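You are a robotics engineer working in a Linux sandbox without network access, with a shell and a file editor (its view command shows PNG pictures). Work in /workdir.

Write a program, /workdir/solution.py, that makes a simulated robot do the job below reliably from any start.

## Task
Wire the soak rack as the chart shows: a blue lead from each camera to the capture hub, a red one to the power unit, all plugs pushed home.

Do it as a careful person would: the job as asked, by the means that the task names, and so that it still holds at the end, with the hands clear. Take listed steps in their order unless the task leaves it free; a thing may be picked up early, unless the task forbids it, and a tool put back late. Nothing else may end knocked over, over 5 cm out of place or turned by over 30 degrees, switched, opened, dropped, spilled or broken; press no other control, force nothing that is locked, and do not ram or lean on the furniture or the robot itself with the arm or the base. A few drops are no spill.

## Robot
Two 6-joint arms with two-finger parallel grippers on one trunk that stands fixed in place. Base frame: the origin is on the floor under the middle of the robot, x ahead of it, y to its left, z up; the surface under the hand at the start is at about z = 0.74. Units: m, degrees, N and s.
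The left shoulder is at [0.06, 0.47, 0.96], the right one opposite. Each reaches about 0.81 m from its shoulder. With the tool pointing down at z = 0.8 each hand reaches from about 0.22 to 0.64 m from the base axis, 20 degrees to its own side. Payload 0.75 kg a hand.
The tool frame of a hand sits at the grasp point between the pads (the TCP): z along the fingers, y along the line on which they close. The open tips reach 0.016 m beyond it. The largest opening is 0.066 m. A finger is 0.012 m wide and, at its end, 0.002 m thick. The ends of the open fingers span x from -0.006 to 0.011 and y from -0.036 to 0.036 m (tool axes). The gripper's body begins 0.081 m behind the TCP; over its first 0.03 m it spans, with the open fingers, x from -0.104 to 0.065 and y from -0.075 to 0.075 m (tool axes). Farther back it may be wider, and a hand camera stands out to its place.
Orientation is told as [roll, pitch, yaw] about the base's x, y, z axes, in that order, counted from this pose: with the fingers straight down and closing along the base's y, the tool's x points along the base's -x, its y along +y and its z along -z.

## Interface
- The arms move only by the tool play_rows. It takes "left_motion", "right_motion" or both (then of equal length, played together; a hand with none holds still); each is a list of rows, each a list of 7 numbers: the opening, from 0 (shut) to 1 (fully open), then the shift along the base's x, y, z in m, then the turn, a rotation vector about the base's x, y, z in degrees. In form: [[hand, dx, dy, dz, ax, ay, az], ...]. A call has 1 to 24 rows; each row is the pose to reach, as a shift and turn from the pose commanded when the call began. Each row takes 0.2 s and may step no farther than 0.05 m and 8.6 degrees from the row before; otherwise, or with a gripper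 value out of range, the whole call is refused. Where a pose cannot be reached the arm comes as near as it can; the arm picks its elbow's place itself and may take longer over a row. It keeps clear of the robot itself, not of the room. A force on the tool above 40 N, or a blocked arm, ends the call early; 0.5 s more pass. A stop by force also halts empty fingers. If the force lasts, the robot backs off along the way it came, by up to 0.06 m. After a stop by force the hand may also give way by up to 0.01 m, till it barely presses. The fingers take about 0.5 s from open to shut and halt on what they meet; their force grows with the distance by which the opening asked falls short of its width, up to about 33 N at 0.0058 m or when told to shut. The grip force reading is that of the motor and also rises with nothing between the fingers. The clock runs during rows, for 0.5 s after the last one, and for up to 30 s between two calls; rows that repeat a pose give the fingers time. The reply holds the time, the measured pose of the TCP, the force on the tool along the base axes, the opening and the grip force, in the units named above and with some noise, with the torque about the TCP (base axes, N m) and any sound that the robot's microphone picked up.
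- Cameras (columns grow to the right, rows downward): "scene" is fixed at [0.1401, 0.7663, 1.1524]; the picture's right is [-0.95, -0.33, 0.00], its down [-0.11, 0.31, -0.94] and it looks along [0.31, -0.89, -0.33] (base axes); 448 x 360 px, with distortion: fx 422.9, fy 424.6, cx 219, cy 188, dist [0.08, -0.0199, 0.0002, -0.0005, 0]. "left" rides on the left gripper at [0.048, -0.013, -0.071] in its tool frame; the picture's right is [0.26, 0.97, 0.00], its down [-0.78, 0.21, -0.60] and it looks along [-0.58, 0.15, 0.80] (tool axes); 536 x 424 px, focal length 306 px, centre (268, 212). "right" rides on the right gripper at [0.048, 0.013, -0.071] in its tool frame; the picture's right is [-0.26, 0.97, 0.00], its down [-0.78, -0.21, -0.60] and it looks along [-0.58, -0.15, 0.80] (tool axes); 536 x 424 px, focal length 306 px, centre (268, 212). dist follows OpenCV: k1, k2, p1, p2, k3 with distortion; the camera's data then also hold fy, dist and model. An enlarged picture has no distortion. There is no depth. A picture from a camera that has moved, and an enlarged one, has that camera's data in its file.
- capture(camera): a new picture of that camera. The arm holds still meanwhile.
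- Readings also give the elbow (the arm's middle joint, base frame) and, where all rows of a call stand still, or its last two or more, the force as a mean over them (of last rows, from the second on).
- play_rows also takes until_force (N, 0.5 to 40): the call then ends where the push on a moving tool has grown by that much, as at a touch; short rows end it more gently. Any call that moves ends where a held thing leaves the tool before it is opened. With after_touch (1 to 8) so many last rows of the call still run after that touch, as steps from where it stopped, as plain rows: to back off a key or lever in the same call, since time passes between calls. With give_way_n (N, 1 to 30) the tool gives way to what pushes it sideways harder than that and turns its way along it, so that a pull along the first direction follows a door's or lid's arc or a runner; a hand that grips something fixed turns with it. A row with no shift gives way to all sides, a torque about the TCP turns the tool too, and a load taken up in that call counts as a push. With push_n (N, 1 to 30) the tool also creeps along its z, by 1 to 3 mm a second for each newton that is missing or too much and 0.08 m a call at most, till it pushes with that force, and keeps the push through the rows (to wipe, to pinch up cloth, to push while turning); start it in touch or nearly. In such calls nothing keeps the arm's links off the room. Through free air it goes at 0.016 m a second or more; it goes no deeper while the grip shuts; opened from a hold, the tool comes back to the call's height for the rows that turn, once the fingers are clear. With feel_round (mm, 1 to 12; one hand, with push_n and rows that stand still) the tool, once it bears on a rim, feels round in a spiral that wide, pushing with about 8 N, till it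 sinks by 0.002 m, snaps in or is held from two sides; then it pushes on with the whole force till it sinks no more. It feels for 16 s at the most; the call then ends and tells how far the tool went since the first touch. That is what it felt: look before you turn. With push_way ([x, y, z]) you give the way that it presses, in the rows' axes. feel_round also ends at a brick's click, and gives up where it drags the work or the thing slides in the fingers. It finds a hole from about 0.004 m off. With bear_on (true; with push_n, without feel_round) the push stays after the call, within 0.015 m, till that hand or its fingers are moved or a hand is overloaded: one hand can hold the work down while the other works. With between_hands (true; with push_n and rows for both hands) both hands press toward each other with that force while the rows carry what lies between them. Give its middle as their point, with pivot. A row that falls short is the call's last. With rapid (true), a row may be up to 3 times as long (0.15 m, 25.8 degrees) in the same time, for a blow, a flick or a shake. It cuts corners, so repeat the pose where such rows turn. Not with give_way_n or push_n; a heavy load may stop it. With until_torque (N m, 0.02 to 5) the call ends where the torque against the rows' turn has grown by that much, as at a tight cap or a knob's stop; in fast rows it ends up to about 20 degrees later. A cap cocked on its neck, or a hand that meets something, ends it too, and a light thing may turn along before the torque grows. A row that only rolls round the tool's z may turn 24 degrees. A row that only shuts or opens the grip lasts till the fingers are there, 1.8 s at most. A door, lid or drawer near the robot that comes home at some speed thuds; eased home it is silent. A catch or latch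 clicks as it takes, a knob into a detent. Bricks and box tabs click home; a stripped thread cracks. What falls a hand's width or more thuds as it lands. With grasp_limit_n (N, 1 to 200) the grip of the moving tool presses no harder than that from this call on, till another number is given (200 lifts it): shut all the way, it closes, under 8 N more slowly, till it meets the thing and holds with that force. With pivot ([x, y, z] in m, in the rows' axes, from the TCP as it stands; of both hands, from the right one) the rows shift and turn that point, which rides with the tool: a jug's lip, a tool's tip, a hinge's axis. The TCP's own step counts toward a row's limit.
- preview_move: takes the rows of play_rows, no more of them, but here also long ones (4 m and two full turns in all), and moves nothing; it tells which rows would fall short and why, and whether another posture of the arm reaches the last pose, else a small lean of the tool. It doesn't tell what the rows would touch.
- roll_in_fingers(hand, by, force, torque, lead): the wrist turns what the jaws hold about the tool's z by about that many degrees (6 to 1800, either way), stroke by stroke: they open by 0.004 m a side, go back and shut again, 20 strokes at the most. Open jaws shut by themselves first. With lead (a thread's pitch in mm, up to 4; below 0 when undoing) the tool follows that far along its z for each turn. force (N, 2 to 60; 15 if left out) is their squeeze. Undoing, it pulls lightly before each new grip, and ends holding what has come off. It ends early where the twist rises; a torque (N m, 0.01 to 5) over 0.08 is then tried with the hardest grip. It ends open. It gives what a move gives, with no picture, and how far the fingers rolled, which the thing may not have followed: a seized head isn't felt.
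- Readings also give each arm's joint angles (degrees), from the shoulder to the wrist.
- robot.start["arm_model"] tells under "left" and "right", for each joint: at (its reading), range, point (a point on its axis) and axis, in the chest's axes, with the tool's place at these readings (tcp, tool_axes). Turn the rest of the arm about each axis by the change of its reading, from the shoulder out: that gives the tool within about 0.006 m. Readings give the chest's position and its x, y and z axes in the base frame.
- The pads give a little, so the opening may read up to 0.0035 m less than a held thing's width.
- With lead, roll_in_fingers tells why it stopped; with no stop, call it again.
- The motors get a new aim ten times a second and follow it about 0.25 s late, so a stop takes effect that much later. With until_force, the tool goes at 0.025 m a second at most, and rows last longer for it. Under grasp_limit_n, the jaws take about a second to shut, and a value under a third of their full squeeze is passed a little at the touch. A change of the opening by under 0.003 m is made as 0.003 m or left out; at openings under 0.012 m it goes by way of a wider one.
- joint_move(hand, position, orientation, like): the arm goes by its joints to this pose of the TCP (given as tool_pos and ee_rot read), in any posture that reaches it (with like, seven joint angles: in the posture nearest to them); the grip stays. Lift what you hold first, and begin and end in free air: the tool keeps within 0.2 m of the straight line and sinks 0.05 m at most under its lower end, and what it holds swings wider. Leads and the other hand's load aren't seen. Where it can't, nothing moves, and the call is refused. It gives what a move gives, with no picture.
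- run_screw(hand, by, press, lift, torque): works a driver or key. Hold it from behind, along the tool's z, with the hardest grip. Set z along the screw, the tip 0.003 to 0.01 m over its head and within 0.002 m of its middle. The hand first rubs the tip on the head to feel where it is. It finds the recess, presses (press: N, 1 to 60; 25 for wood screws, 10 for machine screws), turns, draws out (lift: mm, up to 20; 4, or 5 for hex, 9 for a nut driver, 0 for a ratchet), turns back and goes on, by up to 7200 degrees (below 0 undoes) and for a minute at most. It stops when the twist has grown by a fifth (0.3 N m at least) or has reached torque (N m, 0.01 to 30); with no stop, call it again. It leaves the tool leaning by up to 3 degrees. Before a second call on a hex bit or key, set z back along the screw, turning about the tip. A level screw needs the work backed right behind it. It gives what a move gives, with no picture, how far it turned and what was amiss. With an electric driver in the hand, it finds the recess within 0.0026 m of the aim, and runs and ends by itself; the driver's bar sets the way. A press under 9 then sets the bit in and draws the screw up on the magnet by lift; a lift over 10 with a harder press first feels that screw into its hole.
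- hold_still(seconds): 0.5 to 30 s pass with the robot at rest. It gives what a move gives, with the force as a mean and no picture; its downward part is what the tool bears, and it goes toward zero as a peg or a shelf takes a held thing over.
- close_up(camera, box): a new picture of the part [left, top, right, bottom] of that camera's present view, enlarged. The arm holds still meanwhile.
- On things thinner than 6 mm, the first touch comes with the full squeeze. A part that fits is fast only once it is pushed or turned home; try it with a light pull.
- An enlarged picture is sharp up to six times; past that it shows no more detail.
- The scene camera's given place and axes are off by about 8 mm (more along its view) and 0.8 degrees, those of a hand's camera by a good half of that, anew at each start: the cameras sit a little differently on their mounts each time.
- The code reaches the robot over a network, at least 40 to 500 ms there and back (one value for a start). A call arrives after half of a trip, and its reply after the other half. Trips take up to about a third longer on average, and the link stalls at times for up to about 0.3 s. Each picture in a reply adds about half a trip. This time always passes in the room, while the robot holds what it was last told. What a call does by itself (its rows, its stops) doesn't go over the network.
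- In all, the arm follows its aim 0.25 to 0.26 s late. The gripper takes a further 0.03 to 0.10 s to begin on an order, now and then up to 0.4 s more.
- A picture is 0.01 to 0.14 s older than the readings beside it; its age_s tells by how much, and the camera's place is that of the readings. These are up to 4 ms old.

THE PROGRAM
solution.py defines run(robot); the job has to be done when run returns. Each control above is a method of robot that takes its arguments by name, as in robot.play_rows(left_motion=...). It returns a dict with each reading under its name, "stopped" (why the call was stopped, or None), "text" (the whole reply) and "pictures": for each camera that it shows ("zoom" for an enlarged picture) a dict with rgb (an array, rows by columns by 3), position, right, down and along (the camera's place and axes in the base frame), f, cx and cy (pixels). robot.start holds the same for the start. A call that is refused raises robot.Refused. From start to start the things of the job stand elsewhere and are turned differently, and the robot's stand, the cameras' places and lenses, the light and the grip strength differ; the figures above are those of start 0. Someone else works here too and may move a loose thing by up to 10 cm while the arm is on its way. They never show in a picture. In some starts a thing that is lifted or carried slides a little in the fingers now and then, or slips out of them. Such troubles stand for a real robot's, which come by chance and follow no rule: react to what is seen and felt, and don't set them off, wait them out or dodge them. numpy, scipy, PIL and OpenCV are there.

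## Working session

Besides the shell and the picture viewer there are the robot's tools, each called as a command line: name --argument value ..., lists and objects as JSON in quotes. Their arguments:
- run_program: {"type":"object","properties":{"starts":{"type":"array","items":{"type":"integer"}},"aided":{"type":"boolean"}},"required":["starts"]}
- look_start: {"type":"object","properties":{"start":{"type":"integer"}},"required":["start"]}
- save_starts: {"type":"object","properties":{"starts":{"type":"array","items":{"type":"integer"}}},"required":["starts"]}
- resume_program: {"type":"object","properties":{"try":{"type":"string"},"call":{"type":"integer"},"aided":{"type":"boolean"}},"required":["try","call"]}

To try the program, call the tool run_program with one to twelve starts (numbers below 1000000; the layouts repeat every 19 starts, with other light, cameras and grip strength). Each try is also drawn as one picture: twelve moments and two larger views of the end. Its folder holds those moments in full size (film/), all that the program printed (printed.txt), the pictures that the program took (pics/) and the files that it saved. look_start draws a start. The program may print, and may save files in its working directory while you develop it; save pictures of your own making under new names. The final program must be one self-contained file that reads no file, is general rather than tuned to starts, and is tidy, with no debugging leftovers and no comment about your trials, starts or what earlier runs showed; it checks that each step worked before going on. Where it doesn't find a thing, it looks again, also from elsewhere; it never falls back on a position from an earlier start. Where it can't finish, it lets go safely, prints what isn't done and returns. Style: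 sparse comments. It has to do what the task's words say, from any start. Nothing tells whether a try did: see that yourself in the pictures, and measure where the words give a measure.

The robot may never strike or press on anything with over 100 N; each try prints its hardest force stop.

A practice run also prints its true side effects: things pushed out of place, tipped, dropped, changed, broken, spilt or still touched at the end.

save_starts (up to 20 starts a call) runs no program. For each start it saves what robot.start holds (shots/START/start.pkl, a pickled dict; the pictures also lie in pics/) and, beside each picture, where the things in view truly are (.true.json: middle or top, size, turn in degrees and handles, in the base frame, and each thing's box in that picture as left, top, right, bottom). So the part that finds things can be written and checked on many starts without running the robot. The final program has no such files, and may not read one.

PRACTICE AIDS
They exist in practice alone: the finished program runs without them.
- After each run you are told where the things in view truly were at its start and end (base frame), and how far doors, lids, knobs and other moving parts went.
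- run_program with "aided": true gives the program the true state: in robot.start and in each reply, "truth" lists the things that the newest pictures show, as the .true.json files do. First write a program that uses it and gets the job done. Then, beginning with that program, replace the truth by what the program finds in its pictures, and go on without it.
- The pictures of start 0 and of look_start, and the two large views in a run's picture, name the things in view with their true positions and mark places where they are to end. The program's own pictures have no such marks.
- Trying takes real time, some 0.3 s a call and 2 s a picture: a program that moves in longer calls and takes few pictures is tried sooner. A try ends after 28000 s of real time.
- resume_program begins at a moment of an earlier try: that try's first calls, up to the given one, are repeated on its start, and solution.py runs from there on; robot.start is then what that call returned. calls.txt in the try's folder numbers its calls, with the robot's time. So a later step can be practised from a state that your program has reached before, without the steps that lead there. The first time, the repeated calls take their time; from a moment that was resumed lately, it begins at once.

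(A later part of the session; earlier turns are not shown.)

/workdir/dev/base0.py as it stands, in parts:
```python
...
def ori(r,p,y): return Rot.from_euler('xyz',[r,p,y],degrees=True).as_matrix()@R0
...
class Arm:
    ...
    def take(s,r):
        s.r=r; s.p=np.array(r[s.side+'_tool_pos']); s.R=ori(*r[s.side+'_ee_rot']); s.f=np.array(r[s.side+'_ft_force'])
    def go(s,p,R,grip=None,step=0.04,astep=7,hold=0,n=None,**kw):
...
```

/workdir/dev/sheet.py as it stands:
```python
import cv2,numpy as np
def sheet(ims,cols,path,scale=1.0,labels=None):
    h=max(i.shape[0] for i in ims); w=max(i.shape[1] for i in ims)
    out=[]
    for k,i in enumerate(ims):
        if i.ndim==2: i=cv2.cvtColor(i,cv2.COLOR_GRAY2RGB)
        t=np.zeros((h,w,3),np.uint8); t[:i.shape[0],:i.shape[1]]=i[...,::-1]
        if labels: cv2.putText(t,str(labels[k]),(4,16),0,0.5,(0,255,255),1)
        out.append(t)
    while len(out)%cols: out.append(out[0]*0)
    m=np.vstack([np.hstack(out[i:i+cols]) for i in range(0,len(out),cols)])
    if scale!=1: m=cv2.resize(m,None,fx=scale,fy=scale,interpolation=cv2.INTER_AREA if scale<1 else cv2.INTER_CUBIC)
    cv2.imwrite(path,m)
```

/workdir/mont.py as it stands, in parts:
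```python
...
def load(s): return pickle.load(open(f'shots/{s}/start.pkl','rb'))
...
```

View /workdir/v/a.png

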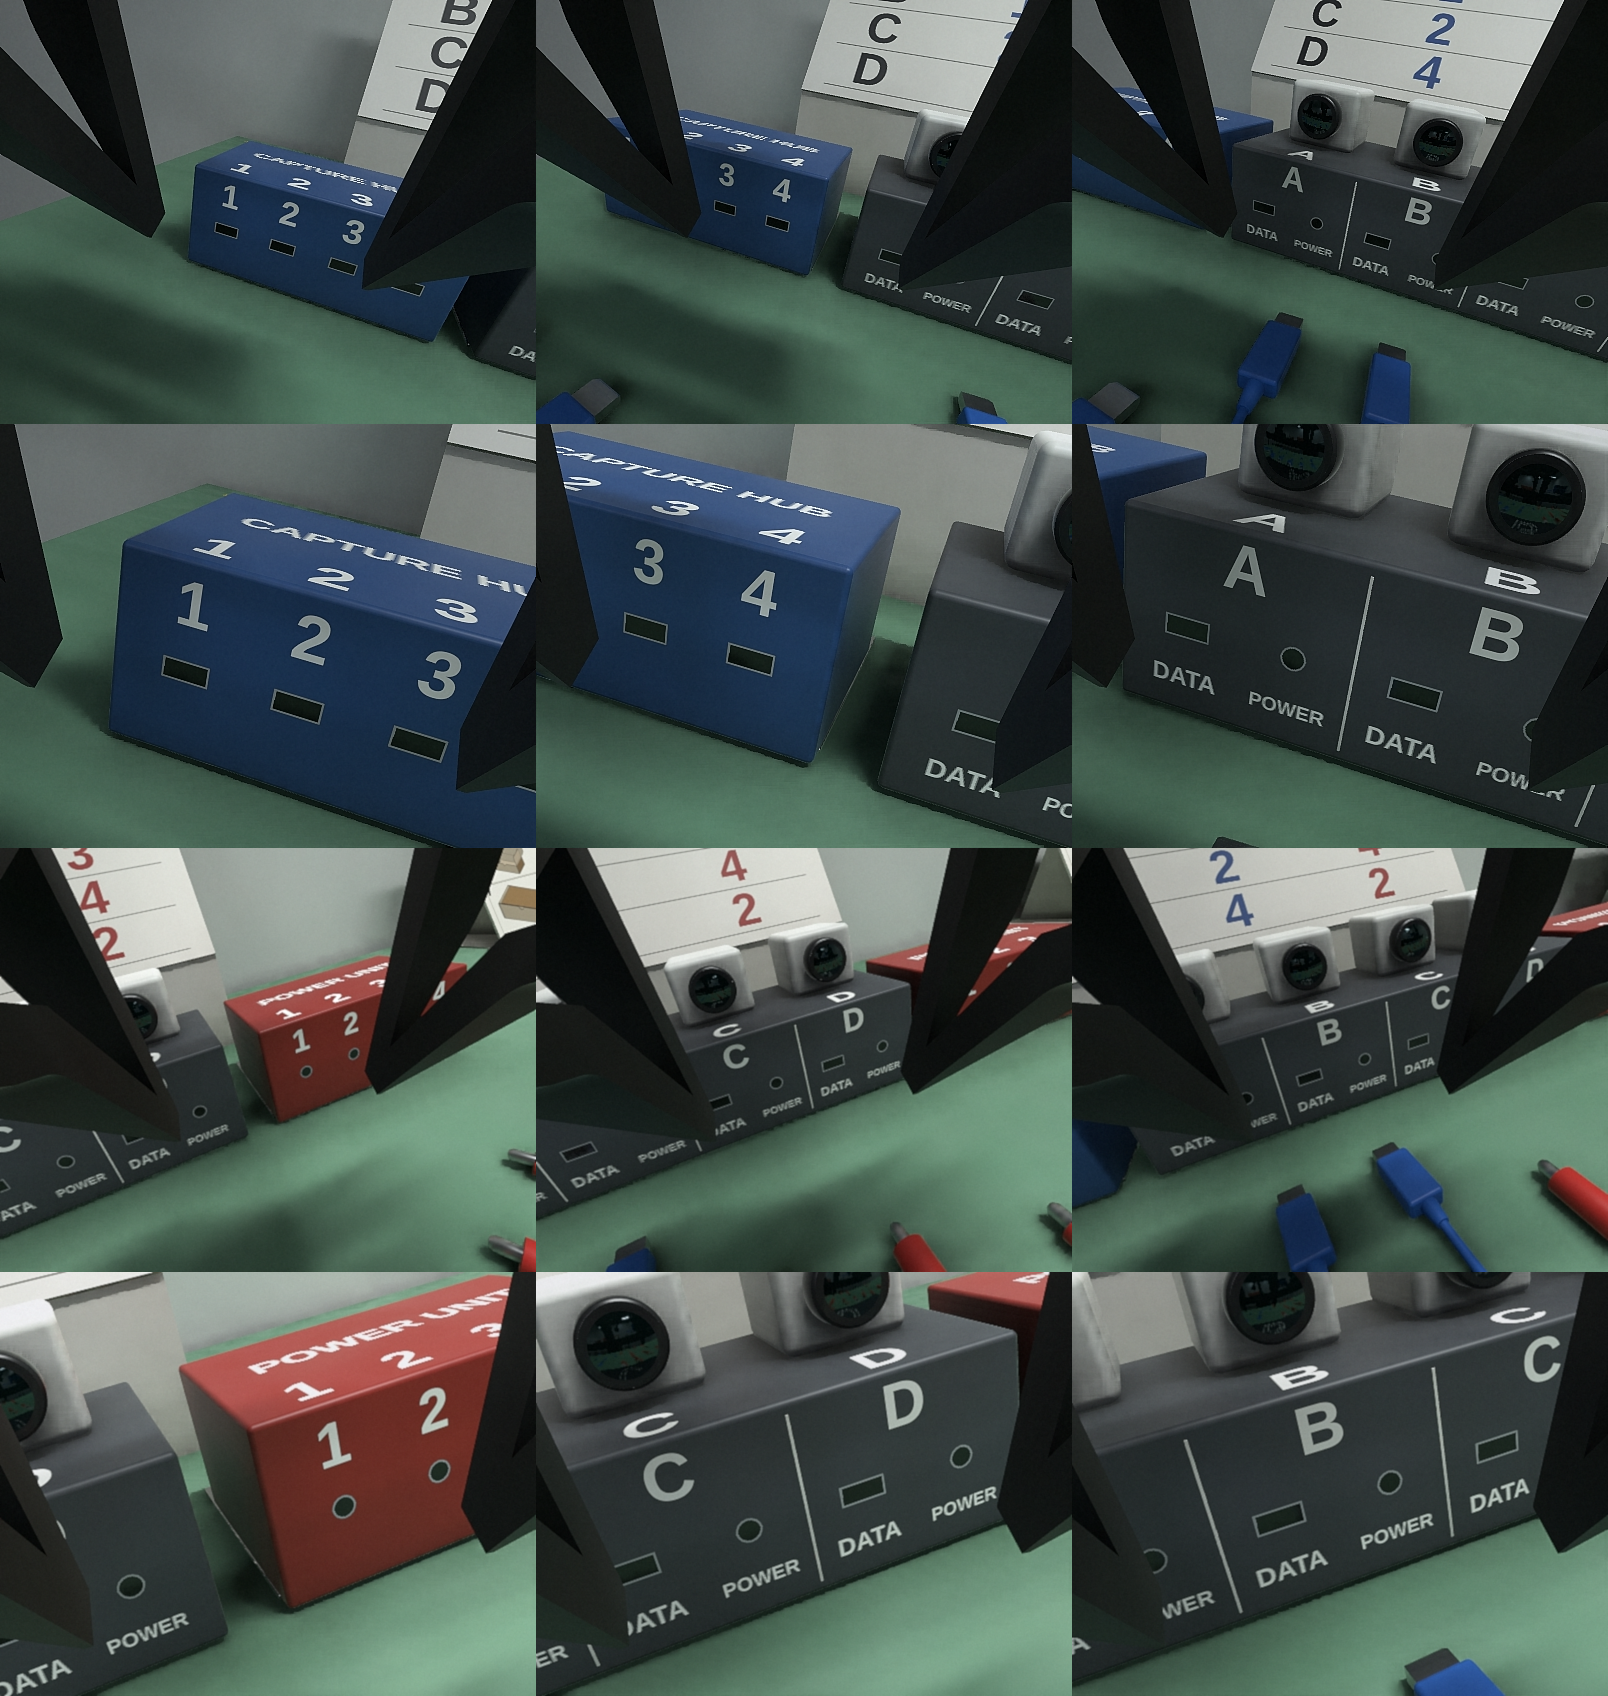

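```bash
cd /workdir; cat > dev/e2.py <<'E'
def proj(p,X):
    d=np.array(X)-p['position']; z=d@p['along']
    return np.array([p['cx']+p['f']*(d@p['right'])/z,p['cy']+p['f']*(d@p['down'])/z])
def run(robot):
    L=Arm(robot,'left'); Rr=Arm(robot,'right')
    out=[]
    def shot(A,tag,targets=(),zoom=2.5):
        r=robot.capture(camera=A.side); out.append((tag,A.side,r)); p=r['pictures'][A.side]
        for X in targets:
            u=proj(p,X); w=np.array([268,212])/zoom
            u=np.clip(u,w,np.array([536,424])-w)
            r=robot.close_up(camera=A.side,box=[int(v) for v in (*(u-w),*(u+w))]); out.append(('z',A.side,r))
    Rr.go([0.30,-0.40,1.0],ori(0,0,0))
    for A,sg in ((L,1),(Rr,-1)):
        c=[0.55,0.17,0.77] if sg>0 else [0.55,-0.24,0.77]
        for (x,y,z,pt,yw) in [(0.40,0.17,0.87,-35,-10),(0.42,0.25,0.92,-20,-25),(0.42,0.10,0.98,-10,10),(0.40,0.02,0.87,-35,-10),(0.38,-0.04,0.90,-35,-20),(0.42,0.05,0.98,-15,-15)]:
            A.go([x,sg*y-0.03+0.03*sg,z],ori(0,pt,sg*yw))
            shot(A,'v',[c] if y>0.09 else [[0.55,0.04,0.77],[0.55,-0.09,0.77]])
        for (x,y,z,pt,yw) in [(0.40,0.25,0.95,15,0),(0.40,0.10,0.95,0,0),(0.45,0.15,1.0,0,-20),(0.42,0.15,0.85,-30,0),(0.42,0.15,0.85,-30,25),(0.42,0.15,0.85,-30,-25)]:
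            A.go([x,sg*y,z],ori(0,pt,sg*yw)); shot(A,'t')
        A.go([0.30,sg*0.40,1.0],ori(0,0,0))
    pickle.dump(out,open('out.pkl','wb'))
E
cat dev/base0.py dev/e2.py > solution.py
```

```text
(no output)
```

run_program --starts '[0,1,4,14]' --aided true

```text
start 0: the program ran to its end; ended at 84 s after 69 calls; force stops 0; side effects: none; picture: runs/004_start0/film.png
truly, at the start (base frame, m): data lead middle [0.278, 0.262, 0.742]; data plug middle [0.39, 0.294, 0.745], turned -85.0 degrees; data plug middle [0.393, 0.246, 0.745], turned -86.0 degrees; data lead middle [0.304, 0.198, 0.743]; data plug middle [0.42, 0.201, 0.745], turned -100.0 degrees; data plug middle [0.412, 0.154, 0.745], turned -101.0 degrees; data lead middle [0.298, 0.092, 0.742]; data plug middle [0.414, 0.105, 0.745], turned -96.0 degrees; data plug middle [0.409, 0.057, 0.745], turned -96.0 degrees; data lead middle [0.352, -0.014, 0.742]; data plug middle [0.464, 0.018, 0.745], turned -86.0 degrees; data plug middle [0.467, -0.03, 0.745], turned -86.0 degrees; power lead middle [0.311, -0.1, 0.742]; power plug middle [0.426, -0.081, 0.746], turned -92.0 degrees; power plug middle [0.424, -0.128, 0.746], turned -92.0 degrees; power lead middle [0.289, -0.199, 0.742]
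truly, at the end (base frame, m): data lead middle [0.278, 0.262, 0.742]; data plug middle [0.39, 0.294, 0.745], turned -85.0 degrees; data plug middle [0.393, 0.246, 0.745], turned -86.0 degrees; data lead middle [0.304, 0.198, 0.743]; data plug middle [0.42, 0.201, 0.745], turned -100.0 degrees; data plug middle [0.412, 0.154, 0.745], turned -101.0 degrees; data lead middle [0.298, 0.092, 0.742]; data plug middle [0.414, 0.105, 0.745], turned -96.0 degrees; data plug middle [0.409, 0.057, 0.745], turned -96.0 degrees; data lead middle [0.352, -0.014, 0.742]; data plug middle [0.464, 0.018, 0.745], turned -86.0 degrees; data plug middle [0.467, -0.03, 0.745], turned -86.0 degrees; power lead middle [0.311, -0.1, 0.742]; power plug middle [0.426, -0.081, 0.746], turned -92.0 degrees; power plug middle [0.424, -0.128, 0.746], turned -92.0 degrees; power lead middle [0.289, -0.199, 0.742]

start 1: the program ran to its end; ended at 47 s after 69 calls; force stops 0; side effects: none; picture: runs/004_start1/film.png
truly, at the start (base frame, m): data lead middle [0.308, 0.276, 0.742]; data plug middle [0.397, 0.351, 0.745], turned -62.0 degrees; data plug middle [0.419, 0.308, 0.745], turned -62.0 degrees; data lead middle [0.307, 0.203, 0.744]; data plug middle [0.42, 0.239, 0.745], turned -80.0 degrees; data plug middle [0.42, 0.194, 0.745], turned -84.0 degrees; data lead middle [0.336, 0.153, 0.743]; data plug middle [0.453, 0.15, 0.745], turned -101.0 degrees; data plug middle [0.44, 0.103, 0.745], turned -104.0 degrees; data lead middle [0.345, 0.025, 0.742]; data plug middle [0.457, 0.055, 0.745], turned -87.0 degrees; data plug middle [0.46, 0.007, 0.745], turned -87.0 degrees; power lead middle [0.307, -0.053, 0.742]; power plug middle [0.422, -0.035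, 0.746], turned -93.0 degrees; power plug middle [0.419, -0.083, 0.746], turned -93.0 degrees; power lead middle [0.366, -0.118, 0.742]
truly, at the end (base frame, m): data lead middle [0.308, 0.276, 0.742]; data plug middle [0.397, 0.351, 0.745], turned -62.0 degrees; data plug middle [0.419, 0.308, 0.745], turned -62.0 degrees; data lead middle [0.307, 0.203, 0.744]; data plug middle [0.42, 0.239, 0.745], turned -80.0 degrees; data plug middle [0.42, 0.194, 0.745], turned -84.0 degrees; data lead middle [0.336, 0.153, 0.743]; data plug middle [0.453, 0.15, 0.745], turned -101.0 degrees; data plug middle [0.44, 0.103, 0.745], turned -104.0 degrees; data lead middle [0.345, 0.025, 0.742]; data plug middle [0.457, 0.055, 0.745], turned -87.0 degrees; data plug middle [0.46, 0.007, 0.745], turned -87.0 degrees; power lead middle [0.307, -0.053, 0.742]; power plug middle [0.422, -0.035, 0.746], turned -93.0 degrees; power plug middle [0.419, -0.083, 0.746], turned -93.0 degrees; power lead middle [0.366, -0.118, 0.742]

start 4: the program ran to its end; ended at 55 s after 69 calls; force stops 0; side effects: none; picture: runs/004_start4/film.png
truly, at the start (base frame, m): data lead middle [0.365, 0.395, 0.744]; data plug middle [0.476, 0.441, 0.745], turned -81.0 degrees; data plug middle [0.477, 0.392, 0.745], turned -77.0 degrees; data lead middle [0.353, 0.372, 0.743]; data plug middle [0.467, 0.347, 0.745], turned -112.0 degrees; data plug middle [0.447, 0.304, 0.745], turned -114.0 degrees; data lead middle [0.308, 0.222, 0.743]; data plug middle [0.423, 0.242, 0.745], turned -91.0 degrees; data plug middle [0.42, 0.196, 0.745], turned -93.0 degrees; data lead middle [0.329, 0.162, 0.743]; data plug middle [0.444, 0.152, 0.745], turned -105.0 degrees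; data plug middle [0.432, 0.106, 0.745], turned -108.0 degrees; power lead middle [0.371, 0.03, 0.742]; power plug middle [0.482, 0.065, 0.746], turned -85.0 degrees; power plug middle [0.487, 0.017, 0.746], turned -85.0 degrees; power lead middle [0.302, -0.019, 0.745]
truly, at the end (base frame, m): data lead middle [0.365, 0.395, 0.744]; data plug middle [0.476, 0.441, 0.745], turned -81.0 degrees; data plug middle [0.477, 0.392, 0.745], turned -77.0 degrees; data lead middle [0.353, 0.372, 0.743]; data plug middle [0.467, 0.347, 0.745], turned -112.0 degrees; data plug middle [0.447, 0.304, 0.745], turned -114.0 degrees; data lead middle [0.308, 0.222, 0.743]; data plug middle [0.423, 0.242, 0.745], turned -91.0 degrees; data plug middle [0.42, 0.196, 0.745], turned -93.0 degrees; data lead middle [0.329, 0.162, 0.743]; data plug middle [0.444, 0.152, 0.745], turned -105.0 degrees; data plug middle [0.432, 0.106, 0.745], turned -108.0 degrees; power lead middle [0.371, 0.03, 0.742]; power plug middle [0.482, 0.065, 0.746], turned -85.0 degrees; power plug middle [0.487, 0.017, 0.746], turned -85.0 degrees; power lead middle [0.302, -0.019, 0.745]

start 14: the program ran to its end; ended at 55 s after 69 calls; force stops 0; side effects: none; picture: runs/004_start14/film.png
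truly, at the start (base frame, m): data lead middle [0.379, 0.209, 0.742]; data plug middle [0.492, 0.236, 0.745], turned -88.0 degrees; data plug middle [0.493, 0.188, 0.745], turned -88.0 degrees; data lead middle [0.31, 0.084, 0.742]; data plug middle [0.388, 0.167, 0.745], turned -67.0 degrees; data plug middle [0.42, 0.128, 0.745], turned -59.0 degrees; data lead middle [0.309, 0.056, 0.745]; data plug middle [0.427, 0.07, 0.745], turned -96.0 degrees; data plug middle [0.417, 0.022, 0.745], turned -93.0 degrees; data lead middle [0.335, -0.049, 0.742]; data plug middle [0.446, -0.014, 0.745], turned -84.0 degrees; data plug middle [0.45, -0.062, 0.745], turned -84.0 degrees; power lead middle [0.373, -0.123, 0.742]; power plug middle [0.488, -0.136, 0.746], turned -108.0 degrees; power plug middle [0.473, -0.182, 0.746], turned -108.0 degrees; power lead middle [0.263, -0.199, 0.742]
truly, at the end (base frame, m): data lead middle [0.379, 0.209, 0.742]; data plug middle [0.492, 0.236, 0.745], turned -88.0 degrees; data plug middle [0.493, 0.188, 0.745], turned -88.0 degrees; data lead middle [0.31, 0.084, 0.742]; data plug middle [0.388, 0.167, 0.745], turned -67.0 degrees; data plug middle [0.42, 0.128, 0.745], turned -59.0 degrees; data plug middle [0.427, 0.07, 0.745], turned -96.0 degrees; data plug middle [0.417, 0.022, 0.745], turned -93.0 degrees; data lead middle [0.335, -0.049, 0.742]; data plug middle [0.446, -0.014, 0.745], turned -84.0 degrees; data plug middle [0.45, -0.062, 0.745], turned -84.0 degrees; power lead middle [0.373, -0.123, 0.742]; power plug middle [0.488, -0.136, 0.746], turned -108.0 degrees; power plug middle [0.473, -0.182, 0.746], turned -108.0 degrees; power lead middle [0.263, -0.199, 0.742]; power plug middle [0.374, -0.165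, 0.746], turned -87.0 degrees
```

```bash
cd /workdir; ls runs; python3 -c "
import pickle,sys,glob
sys.path.insert(0,'dev')
from sheet import *
o=pickle.load(open(glob.glob('runs/004_start0/out.pkl')[0],'rb'))
P=[list(r['pictures'].values())[0] for t,s,r in o]
for i,p in enumerate(P[:6]): print(i,o[i][0],{k:v for k,v in p.items() if k!='rgb'})
ims=[p['rgb'][::-1,::-1] for p in P]
print(len(ims))
sheet(ims[:21],6,'v/a.png',0.55,labels=list(range(21)))
"
```

```text
002_start1
003_start0
004_start0
004_start1
004_start14
004_start4
0 v {'position': array([0.3181, 0.1708, 0.9049]), 'right': array([-0.0315,  0.987 , -0.1575]), 'down': array([0.3203, 0.1592, 0.9339]), 'along': array([ 0.9468, -0.021 , -0.3211]), 'f': 306.5, 'cx': 268.0, 'cy': 212.0, 'age_s': 0.094}
1 z {'position': array([0.318 , 0.171 , 0.9047]), 'right': array([-0.0316,  0.9871, -0.1571]), 'down': array([0.3206, 0.1588, 0.9338]), 'along': array([ 0.9467, -0.0209, -0.3214]), 'f': 764.5, 'cx': 230.6, 'cy': 364.1, 'age_s': 0.11}
2 v {'position': array([0.3502, 0.27  , 0.9632]), 'right': array([ 0.187 ,  0.9785, -0.0866]), 'down': array([ 0.5851, -0.0402,  0.81  ]), 'along': array([ 0.7891, -0.2021, -0.58  ]), 'f': 306.5, 'cx': 268.0, 'cy': 212.0, 'age_s': 0.096}
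3 z {'position': array([0.3503, 0.2699, 0.9634]), 'right': array([ 0.1871,  0.9785, -0.0869]), 'down': array([ 0.5846, -0.0398,  0.8104]), 'along': array([ 0.7895, -0.2024, -0.5794]), 'f': 764.5, 'cx': 385.2, 'cy': 306.8, 'age_s': 0.102}
4 v {'position': array([0.3611, 0.0792, 1.0409]), 'right': array([-0.4106,  0.911 , -0.0393]), 'down': array([0.6169, 0.3093, 0.7238]), 'along': array([ 0.6715,  0.273 , -0.689 ]), 'f': 306.5, 'cx': 268.0, 'cy': 212.0, 'age_s': 0.087}
5 z {'position': array([0.3611, 0.0791, 1.041 ]), 'right': array([-0.4106,  0.911 , -0.0396]), 'down': array([0.6168, 0.3095, 0.7238]), 'along': array([ 0.6716,  0.2729, -0.6889]), 'f': 764.5, 'cx': 233.1, 'cy': 329.2, 'age_s': 0.097}
42
```

View /workdir/v/a.png

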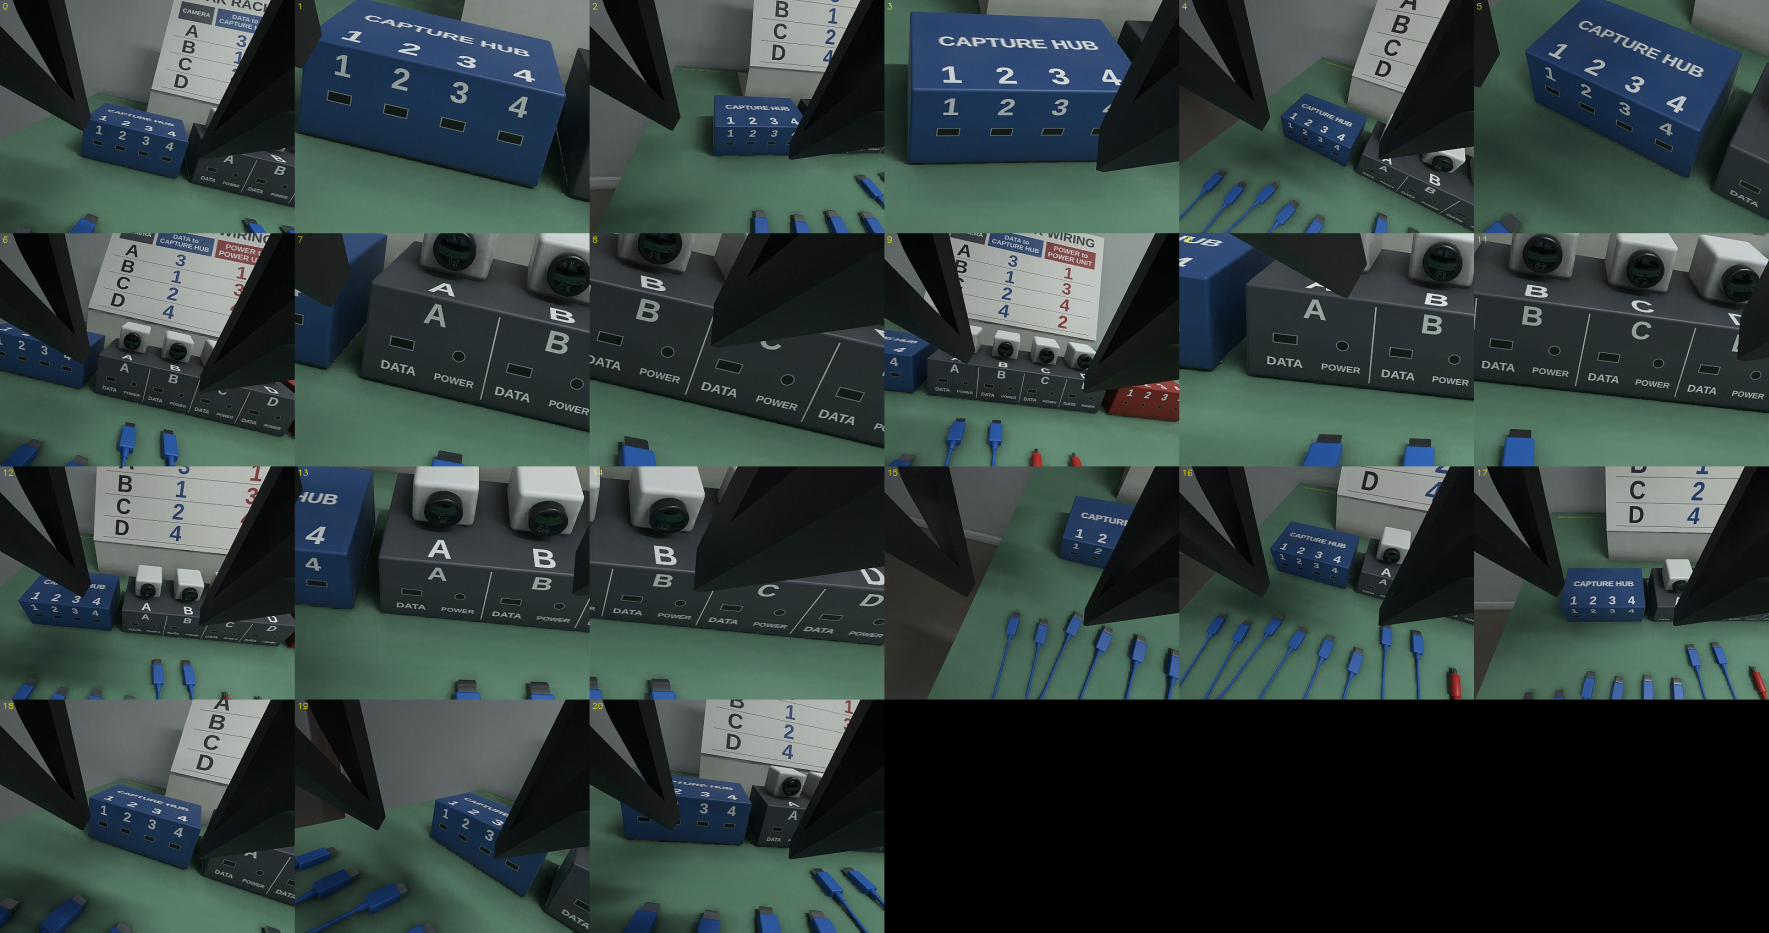

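```bash
cd /workdir; python3 -c "
import pickle,sys,glob
sys.path.insert(0,'dev')
from sheet import *
o=pickle.load(open(glob.glob('runs/004_start0/out.pkl')[0],'rb'))
P=[list(r['pictures'].values())[0] for t,s,r in o]
ims=[p['rgb'][::-1,::-1] for p in P]
idx=[1,3,5,10,11,13,22,24,26]
sheet([np.clip(ims[i]*1.6,0,255).astype(np.uint8) for i in idx],3,'v/a.png',1,labels=idx)
"
```

```text
(no output)
```

View /workdir/v/a.png

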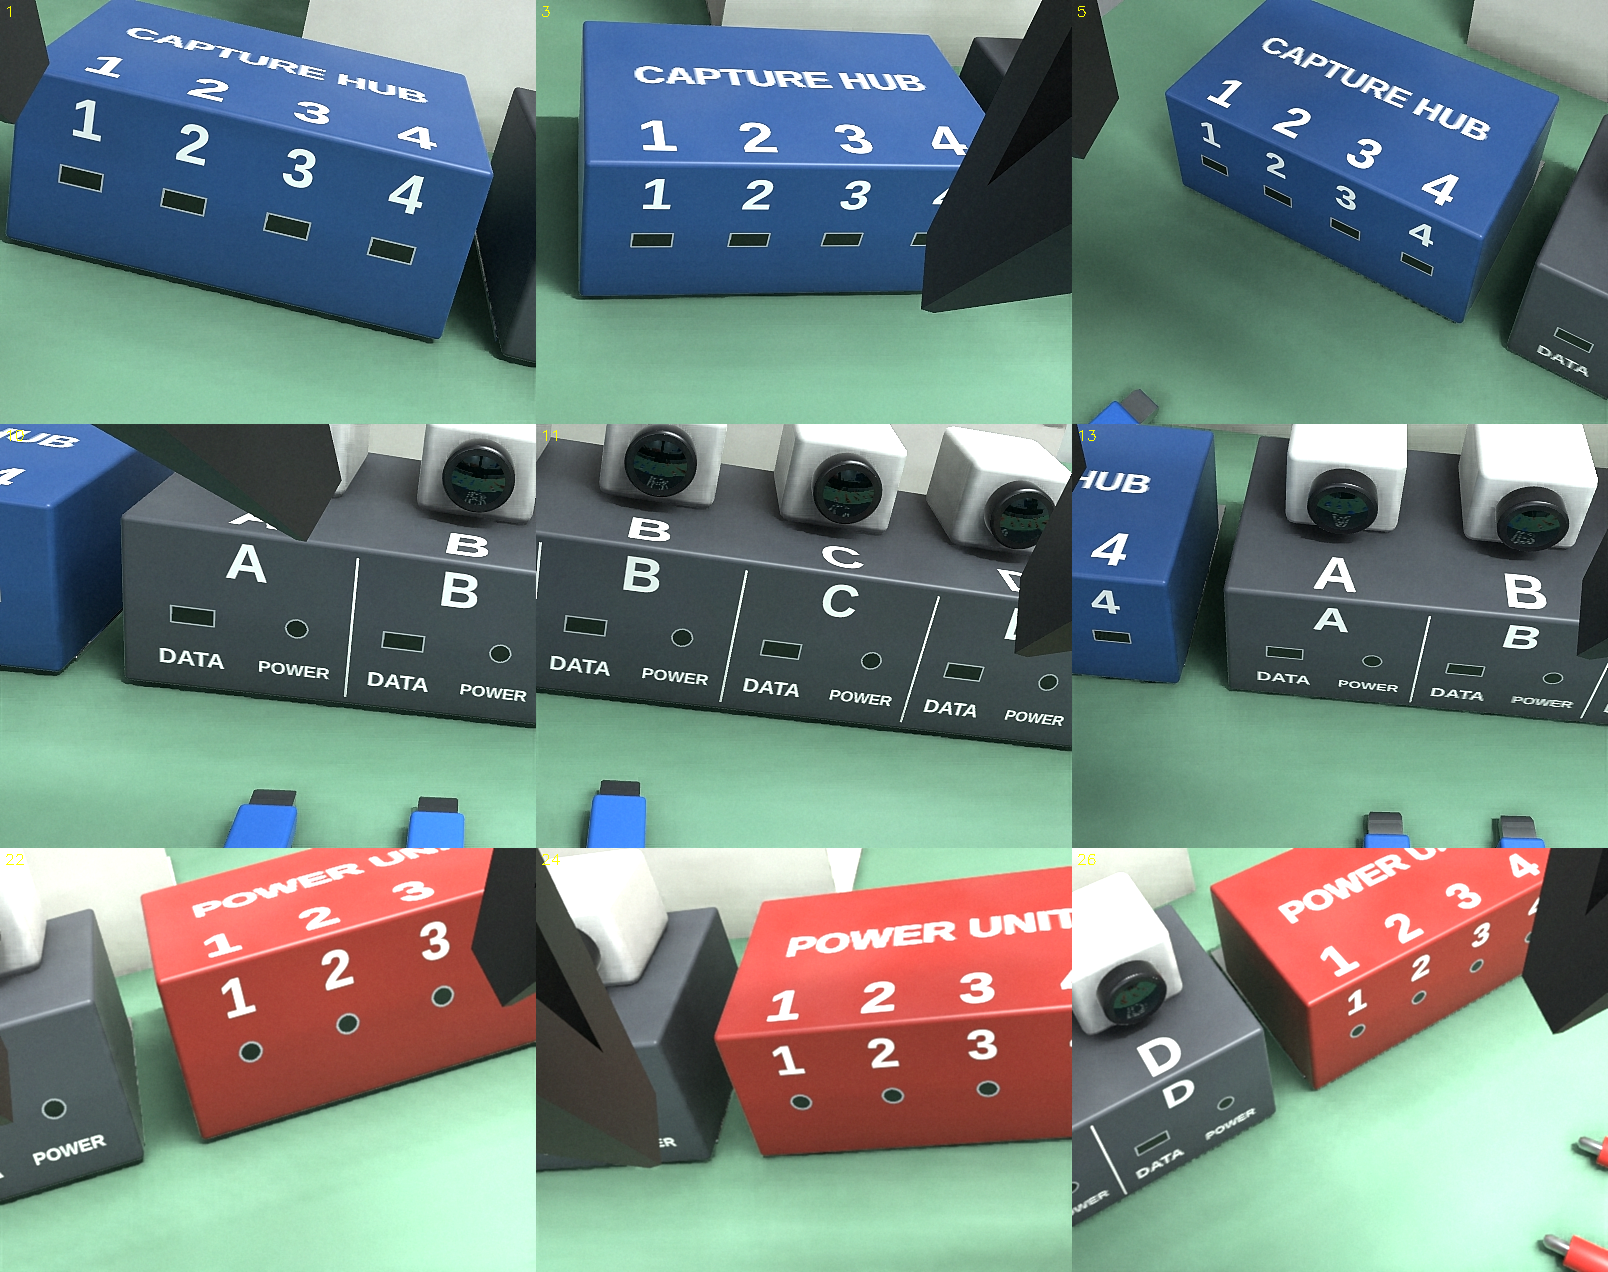

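```bash
cd /workdir; cat > dev/ba0.py <<'E'
import pickle,numpy as np
from scipy.optimize import least_squares
from scipy.spatial.transform import Rotation as Rot
o=pickle.load(open('runs/004_start0/out.pkl','rb'))
P=[list(r['pictures'].values())[0] for t,s,r in o]
M={1:((0,0),{'h1':(81,178),'h2':(183,202),'h3':(287,226),'h4':(392,251),'hTRF':(491,174),'hBRF':(438,340),'hTRB':(464,75),'hBLF':(7,238)}),
3:((536,0),{'h1':(652,240),'h2':(749,240),'h3':(842,239),'hTLF':(584,162),'hBLF':(580,295),'hTLB':(584,21),'hTRB':(930,35)}),
5:((1072,0),{'h1':(1214,165),'h2':(1278,196),'h3':(1345,229),'h4':(1417,264),'hTLF':(1166,94),'hBLF':(1183,184),'hTRF':(1482,237),'hBRF':(1461,322),'hTRB':(1558,100),'r0':(1574,340)}),
10:((0,424),{'rTLF':(123,518),'rBLF':(124,683),'r0':(192,616),'r1':(296,628),'r2':(403,642),'r3':(500,653),'hTRF':(51,507),'hBRF':(58,672)}),
11:((536,424),{'r2':(585,626),'r3':(682,637),'r4':(781,650),'r5':(871,661),'r6':(963,672),'r7':(1048,682)}),
13:((1072,424),{'rTLF':(1226,590),'rBLF':(1229,690),'rTLB':(1258,436),'r0':(1284,653),'r1':(1372,661),'r2':(1465,670),'r3':(1552,678),'h4':(1111,636),'hTRF':(1173,585),'hBRF':(1177,682),'hTRB':(1212,432)}),
22:((0,848),{'rTRF':(91,1001),'rBRF':(143,1160),'rTRB':(93,909),'r7':(54,1108),'pTLF':(162,982),'pBLF':(203,1140),'pTLB':(141,896),'p1':(251,1051),'p2':(347,1023),'p3':(442,996)}),
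24:((536,848),{'pTLF':(716,1035),'pBLF':(763,1156),'pTLB':(762,902),'p1':(801,1102),'p2':(893,1095),'p3':(988,1088),'rTRF':(655,1044),'rTRB':(716,908)}),
26:((1072,848),{'rTRF':(1263,1029),'rBRF':(1274,1111),'r6':(1152,1142),'r7':(1226,1102),'pTLF':(1310,1005),'pBLF':(1314,1089),'pTLB':(1210,888),'p1':(1357,1031),'p2':(1419,997),'p3':(1476,966)})}
names=dict(hx=.55,hy=.17,ha=0,hW=.12,hH=.05,hD=.06,hp=.026,hz=.025,rx=.55,ry=-.03,ra=0,rW=.24,rH=.05,rD=.06,rp=.06,rq=.028,rz=.025,px=.55,py=-.22,pa=0,pW=.12,pH=.05,pD=.06,pp=.026,pz=.025)
K=list(names)
def pt(n,g):
    b=n[0]; r=n[1:]
    if r.isdigit():
        i=int(r)
        y=(2.5-i)*g[b+'p'] if b!='r' else (1.5-i//2)*g['rp']+(0.5-i%2)*g['rq']
        q=np.array([0,y,g[b+'z']])
    else: q=np.array([0 if r[2]=='F' else g[b+'D'],g[b+'W']/2*(1 if r[1]=='L' else -1),g[b+'H'] if r[0]=='T' else 0])
    return Rot.from_rotvec([0,0,g[b+'a']]).apply(q)+[g[b+'x'],g[b+'y'],.74]
ids=list(M)
def res(x):
    g=dict(zip(K,x)); out=[]
    for j,i in enumerate(ids):
        d=x[len(K)+6*(j if i!=11 else j-1):][:6]; p=P[i]
        R=Rot.from_rotvec(d[3:]).as_matrix()@np.array([p['right'],p['down'],p['along']]).T; t=p['position']+d[:3]
        for n,u in M[i][1].items():
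            u=np.array([535,423])-(np.array(u)-M[i][0])
            c=R.T@(pt(n,g)-t); out+=list((c[:2]/c[2]*p['f']+[p['cx'],p['cy']]-u)/1.5)
        d=x[len(K)+6*j:][:6]
        out+=list(d[:3]/.006)+list(d[3:]/.05)
    out.append((g['pW']-g['hW'])/.01)
    return np.array(out)
s=least_squares(res,np.r_[list(names.values()),np.zeros(6*len(ids))],loss='soft_l1')
print(np.sqrt(np.mean(s.fun**2)))
print({k:round(float(v),4) for k,v in zip(K,s.x)})
for j,i in enumerate(ids):
    d=s.x[len(K)+6*j:][:6]; print(i,np.round(d[:3]*1e3,1),np.round(np.degrees(d[3:]),1))
pickle.dump((dict(zip(K,s.x)),{i:s.x[len(K)+6*(j if i!=11 else j-1):][:6] for j,i in enumerate(ids)}),open('dev/ba0.pkl','wb'))
E
python3 dev/ba0.py
```

```text
0.7118974829961704
{'hx': 0.5371, 'hy': 0.187, 'ha': -0.0026, 'hW': 0.1509, 'hH': 0.0633, 'hD': 0.0893, 'hp': 0.0347, 'hz': 0.0289, 'rx': 0.5372, 'ry': -0.0576, 'ra': 0.0094, 'rW': 0.2941, 'rH': 0.0638, 'rD': 0.09, 'rp': 0.0717, 'rq': 0.0347, 'rz': 0.0297, 'px': 0.5418, 'py': -0.3023, 'pa': 0.0246, 'pW': 0.1503, 'pH': 0.0635, 'pD': 0.09, 'pp': 0.0347, 'pz': 0.0292}
1 [ 2.4 -2.2 -1.3] [-2.3  0.7  3.8]
3 [ 1.  -0.  -3.4] [-1.2  0.9  4.1]
5 [ 0.1 -1.4 -1.3] [-0.8 -0.2  4.1]
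10 [-3.4 -6.1 -2.8] [-2.6  0.3  4.1]
11 [-0. -0. -0.] [ 0. -0.  0.]
13 [1.5 3.2 1.4] [-2.1  1.   3.9]
22 [-1.2 -0.2  1.8] [ 4.2  1.9 -6.3]
24 [-0.9  1.3  4.5] [ 3.7  1.  -6.4]
26 [0.2 4.9 4.7] [ 2.9  1.4 -4.9]
```

```bash
cd /workdir; cat >> dev/base0.py <<'E'
def proj(p,X):
    d=np.array(X)-p['position']; z=d@p['along']
    return np.array([p['cx']+p['f']*(d@p['right'])/z,p['cy']+p.get('fy',p['f'])*(d@p['down'])/z])
OUT=[]
def shot(robot,cam,tag='',X=None,zoom=3):
    if X is None: r=robot.capture(camera=cam)
    else:
        p=robot.start['pictures']['scene'] if cam=='scene' else OUT[-1][2]['pictures'][cam]
        S=np.array(p['rgb'].shape[1::-1]); w=S/2/zoom; u=np.clip(proj(p,X),w,S-w)
        r=robot.close_up(camera=cam,box=[int(v) for v in (*(u-w),*(u+w))])
    OUT.append((tag,cam,r)); return r
def settle(A,p,R,n=2,**kw):
    A.go(p,R,**kw)
    for k in range(n):
        A.go(A.cp+(np.array(p)-A.p),R@A.R.T@A.cR)
        print('  settle',np.round((A.p-p)*1e3,1),np.round(Rot.from_matrix(A.R@R.T).as_rotvec(degrees=True),1),A.f)
E
cat > dev/e3.py <<'E'
def run(robot):
    L=Arm(robot,'left')
    R=ori(1,-30,-14)
    c=np.array([0.42,0.201,0.745])
    settle(L,c+[-0.012,0.002,0.04],R,grip=0.55)
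    shot(robot,'left'); shot(robot,'scene',X=L.p,zoom=5)
    r=L.go(L.cp+[0,0,-0.04],L.cR,step=0.004,until_force=6); print(r['text'])
    r=robot.hold_still(seconds=0.5); L.take(r); print(L.p,L.f)
    shot(robot,'left'); shot(robot,'scene',X=L.p,zoom=6)
    L.cp=L.p.copy()
    r=L.go(L.cp+[0,0,0.002],L.cR); print(L.p,L.f)
    r=L.go(L.cp,L.cR,grip=0); print(r['text'])
    shot(robot,'left'); shot(robot,'scene',X=L.p,zoom=6)
    L.go(L.cp+[0,0,0.03],L.cR)
    shot(robot,'left'); shot(robot,'scene',X=L.p,zoom=6)
    settle(L,[0.485,0.205,0.783],ori(1,-30,-4))
    shot(robot,'left'); shot(robot,'left',X=L.p+[0.02,0,-0.01],zoom=3); shot(robot,'scene',X=L.p+[0.02,0,0],zoom=6); shot(robot,'scene',X=L.p+[0.0,0,0.04],zoom=1.7)
    pickle.dump(OUT,open('out.pkl','wb'))
E
cat dev/base0.py dev/e3.py > solution.py; cat > dev/show.py <<'E'
import pickle,sys,glob
sys.path.insert(0,'dev')
from sheet import *
o=pickle.load(open(sys.argv[1]+'/out.pkl','rb'))
cols=int(sys.argv[2]); sc=float(sys.argv[3])
idx=eval(sys.argv[4]) if len(sys.argv)>4 else range(len(o))
ims=[]
for i in idx:
    t,s,r=o[i]; im=list(r['pictures'].values())[0]['rgb']
    if s!='scene': im=im[::-1,::-1]
    ims.append((255*(im/255.)**0.7).astype(np.uint8))
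sheet(ims,cols,'v/a.png',sc,labels=[f'{i} {o[i][0]}' for i in idx])
E
```

```text
(no output)
```

run_program --starts '[0]'

```text
start 0: the program ran to its end; ended at 25 s after 23 calls; force stops 0; side effects: soak lead1 a is still touched; picture: runs/005_start0/film.png
truly, at the start (base frame, m): data lead middle [0.278, 0.262, 0.742]; data plug middle [0.39, 0.294, 0.745], turned -85.0 degrees; data plug middle [0.393, 0.246, 0.745], turned -86.0 degrees; data lead middle [0.304, 0.198, 0.743]; data plug middle [0.42, 0.201, 0.745], turned -100.0 degrees; data plug middle [0.412, 0.154, 0.745], turned -101.0 degrees; data lead middle [0.298, 0.092, 0.742]; data plug middle [0.414, 0.105, 0.745], turned -96.0 degrees; data plug middle [0.409, 0.057, 0.745], turned -96.0 degrees; data lead middle [0.352, -0.014, 0.742]; data plug middle [0.464, 0.018, 0.745], turned -86.0 degrees; data plug middle [0.467, -0.03, 0.745], turned -86.0 degrees; power lead middle [0.311, -0.1, 0.742]; power plug middle [0.426, -0.081, 0.746], turned -92.0 degrees; power plug middle [0.424, -0.128, 0.746], turned -92.0 degrees; power lead middle [0.289, -0.199, 0.742]
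truly, at the end (base frame, m): data lead middle [0.278, 0.263, 0.742]; data plug middle [0.39, 0.294, 0.745], turned -85.0 degrees; data plug middle [0.393, 0.246, 0.745], turned -87.0 degrees; data lead middle [0.361, 0.222, 0.749]; data plug middle [0.501, 0.205, 0.77], turned -87.0 degrees; data plug middle [0.412, 0.154, 0.745], turned -99.0 degrees; data lead middle [0.298, 0.092, 0.742]; data plug middle [0.414, 0.105, 0.745], turned -96.0 degrees; data plug middle [0.409, 0.057, 0.745], turned -96.0 degrees; data lead middle [0.352, -0.014, 0.742]; data plug middle [0.464, 0.018, 0.745], turned -86.0 degrees; data plug middle [0.467, -0.03, 0.745], turned -86.0 degrees; power lead middle [0.311, -0.1, 0.742]; power plug middle [0.426, -0.081, 0.746], turned -92.0 degrees; power plug middle [0.424, -0.128, 0.746], turned -92.0 degrees; power lead middle [0.289, -0.199, 0.742]
  settle [-0.2  1.2 -1.8] [ 0.1 -0.3 -0.5] [-0.5 -0.4  2.4]
  settle [-1.3  1.9 -2.6] [-0.1  0.1  0.3] [-0.4  1.2  0.9]
STOP stopped in row 10 (left hand): the force on the tool changed by as much as was asked; the commanded pose now lies on the row's line, as far along as the tool got
time: 9.0
left_tool_pos: [0.4056, 0.2056, 0.7582]
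left_ee_rot: [1.7, -29.6, -14.9]
left_ft_force: [1.7, -0.6, 0.3]
left_torque: [0.09, -0.15, -0.1]
left_opening: 0.0357
left_grasp_force: 0.1
left_joint angles: [44.5, 29.5, 0.0, 120.6, -74.3, 16.3, 100.2]
left_elbow: [0.202, 0.33, 1.1921]
right_tool_pos: [0.3644, -0.204, 1.0517]
right_ee_rot: [-0.6, 0.5, 0.2]
right_ft_force: [-1.6, -0.9, -0.7]
right_torque: [-0.01, -0.08, 0.02]
right_opening: 0.0661
right_grasp_force: 0.0
right_joint angles: [41.2, 9.2, 0.0, 79.9, -0.1, 91.7, 41.0]
right_elbow: [0.14, -0.3999, 1.247]
left joints allow a turn about the tool's z of: [270.0, -70.0]
chest position: [-0.0001, -0.0001, 0.9599]
chest axes: [[1.0, 0.0, 0.0], [0.0, 1.0, 0.0001], [0.0, -0.0001, 1.0]]
stopped in row 10 (left hand): the force on the tool changed by as much as was asked; the commanded pose now lies on the row's line, as far along as the tool got
[0.4056 0.2056 0.7583] [ 4.7 -2.3 -2.7]
[0.4053 0.2058 0.7583] [ 4.7 -2.8 -2.7]
time: 14.5
left_tool_pos: [0.4048, 0.2057, 0.7585]
left_ee_rot: [1.4, -29.4, -14.3]
left_ft_force: [3.7, -2.7, 0.8]
left_mean force: [3.35, -2.95, -1.53]
left_torque: [-0.06, 0.04, 0.04]
left_opening: 0.0148
left_grasp_force: 33.4
left_joint angles: [44.6, 29.4, 0.0, 120.6, -73.6, 16.3, 100.1]
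left_elbow: [0.202, 0.33, 1.1921]
right_tool_pos: [0.3645, -0.204, 1.0517]
right_ee_rot: [-0.5, 0.5, 0.2]
right_ft_force: [-1.3, 0.6, -1.0]
right_mean force: [-1.11, -0.27, -0.32]
right_torque: [0.01, -0.08, -0.03]
right_opening: 0.0661
right_grasp_force: 0.0
right_joint angles: [41.2, 9.2, 0.0, 79.8, -0.1, 91.7, 41.0]
right_elbow: [0.14, -0.3999, 1.247]
left joints allow a turn about the tool's z of: [270.0, -70.0]
chest position: [-0.0001, 0.0, 0.9599]
chest axes: [[1.0, 0.0, 0.0], [0.0, 1.0, 0.0], [0.0, 0.0, 1.0]]
  settle [ 0.7 -0.1  0.3] [-0.2 -0.1  0.1] [-7.2  6.6  3.8]
  settle [ 0.5  0.3 -0.1] [ 0.  -0.   0.2] [-8.4  6.9  3.3]
```

```bash
cd /workdir; python3 dev/show.py runs/005_start0 3 1
```

```text
(no output)
```

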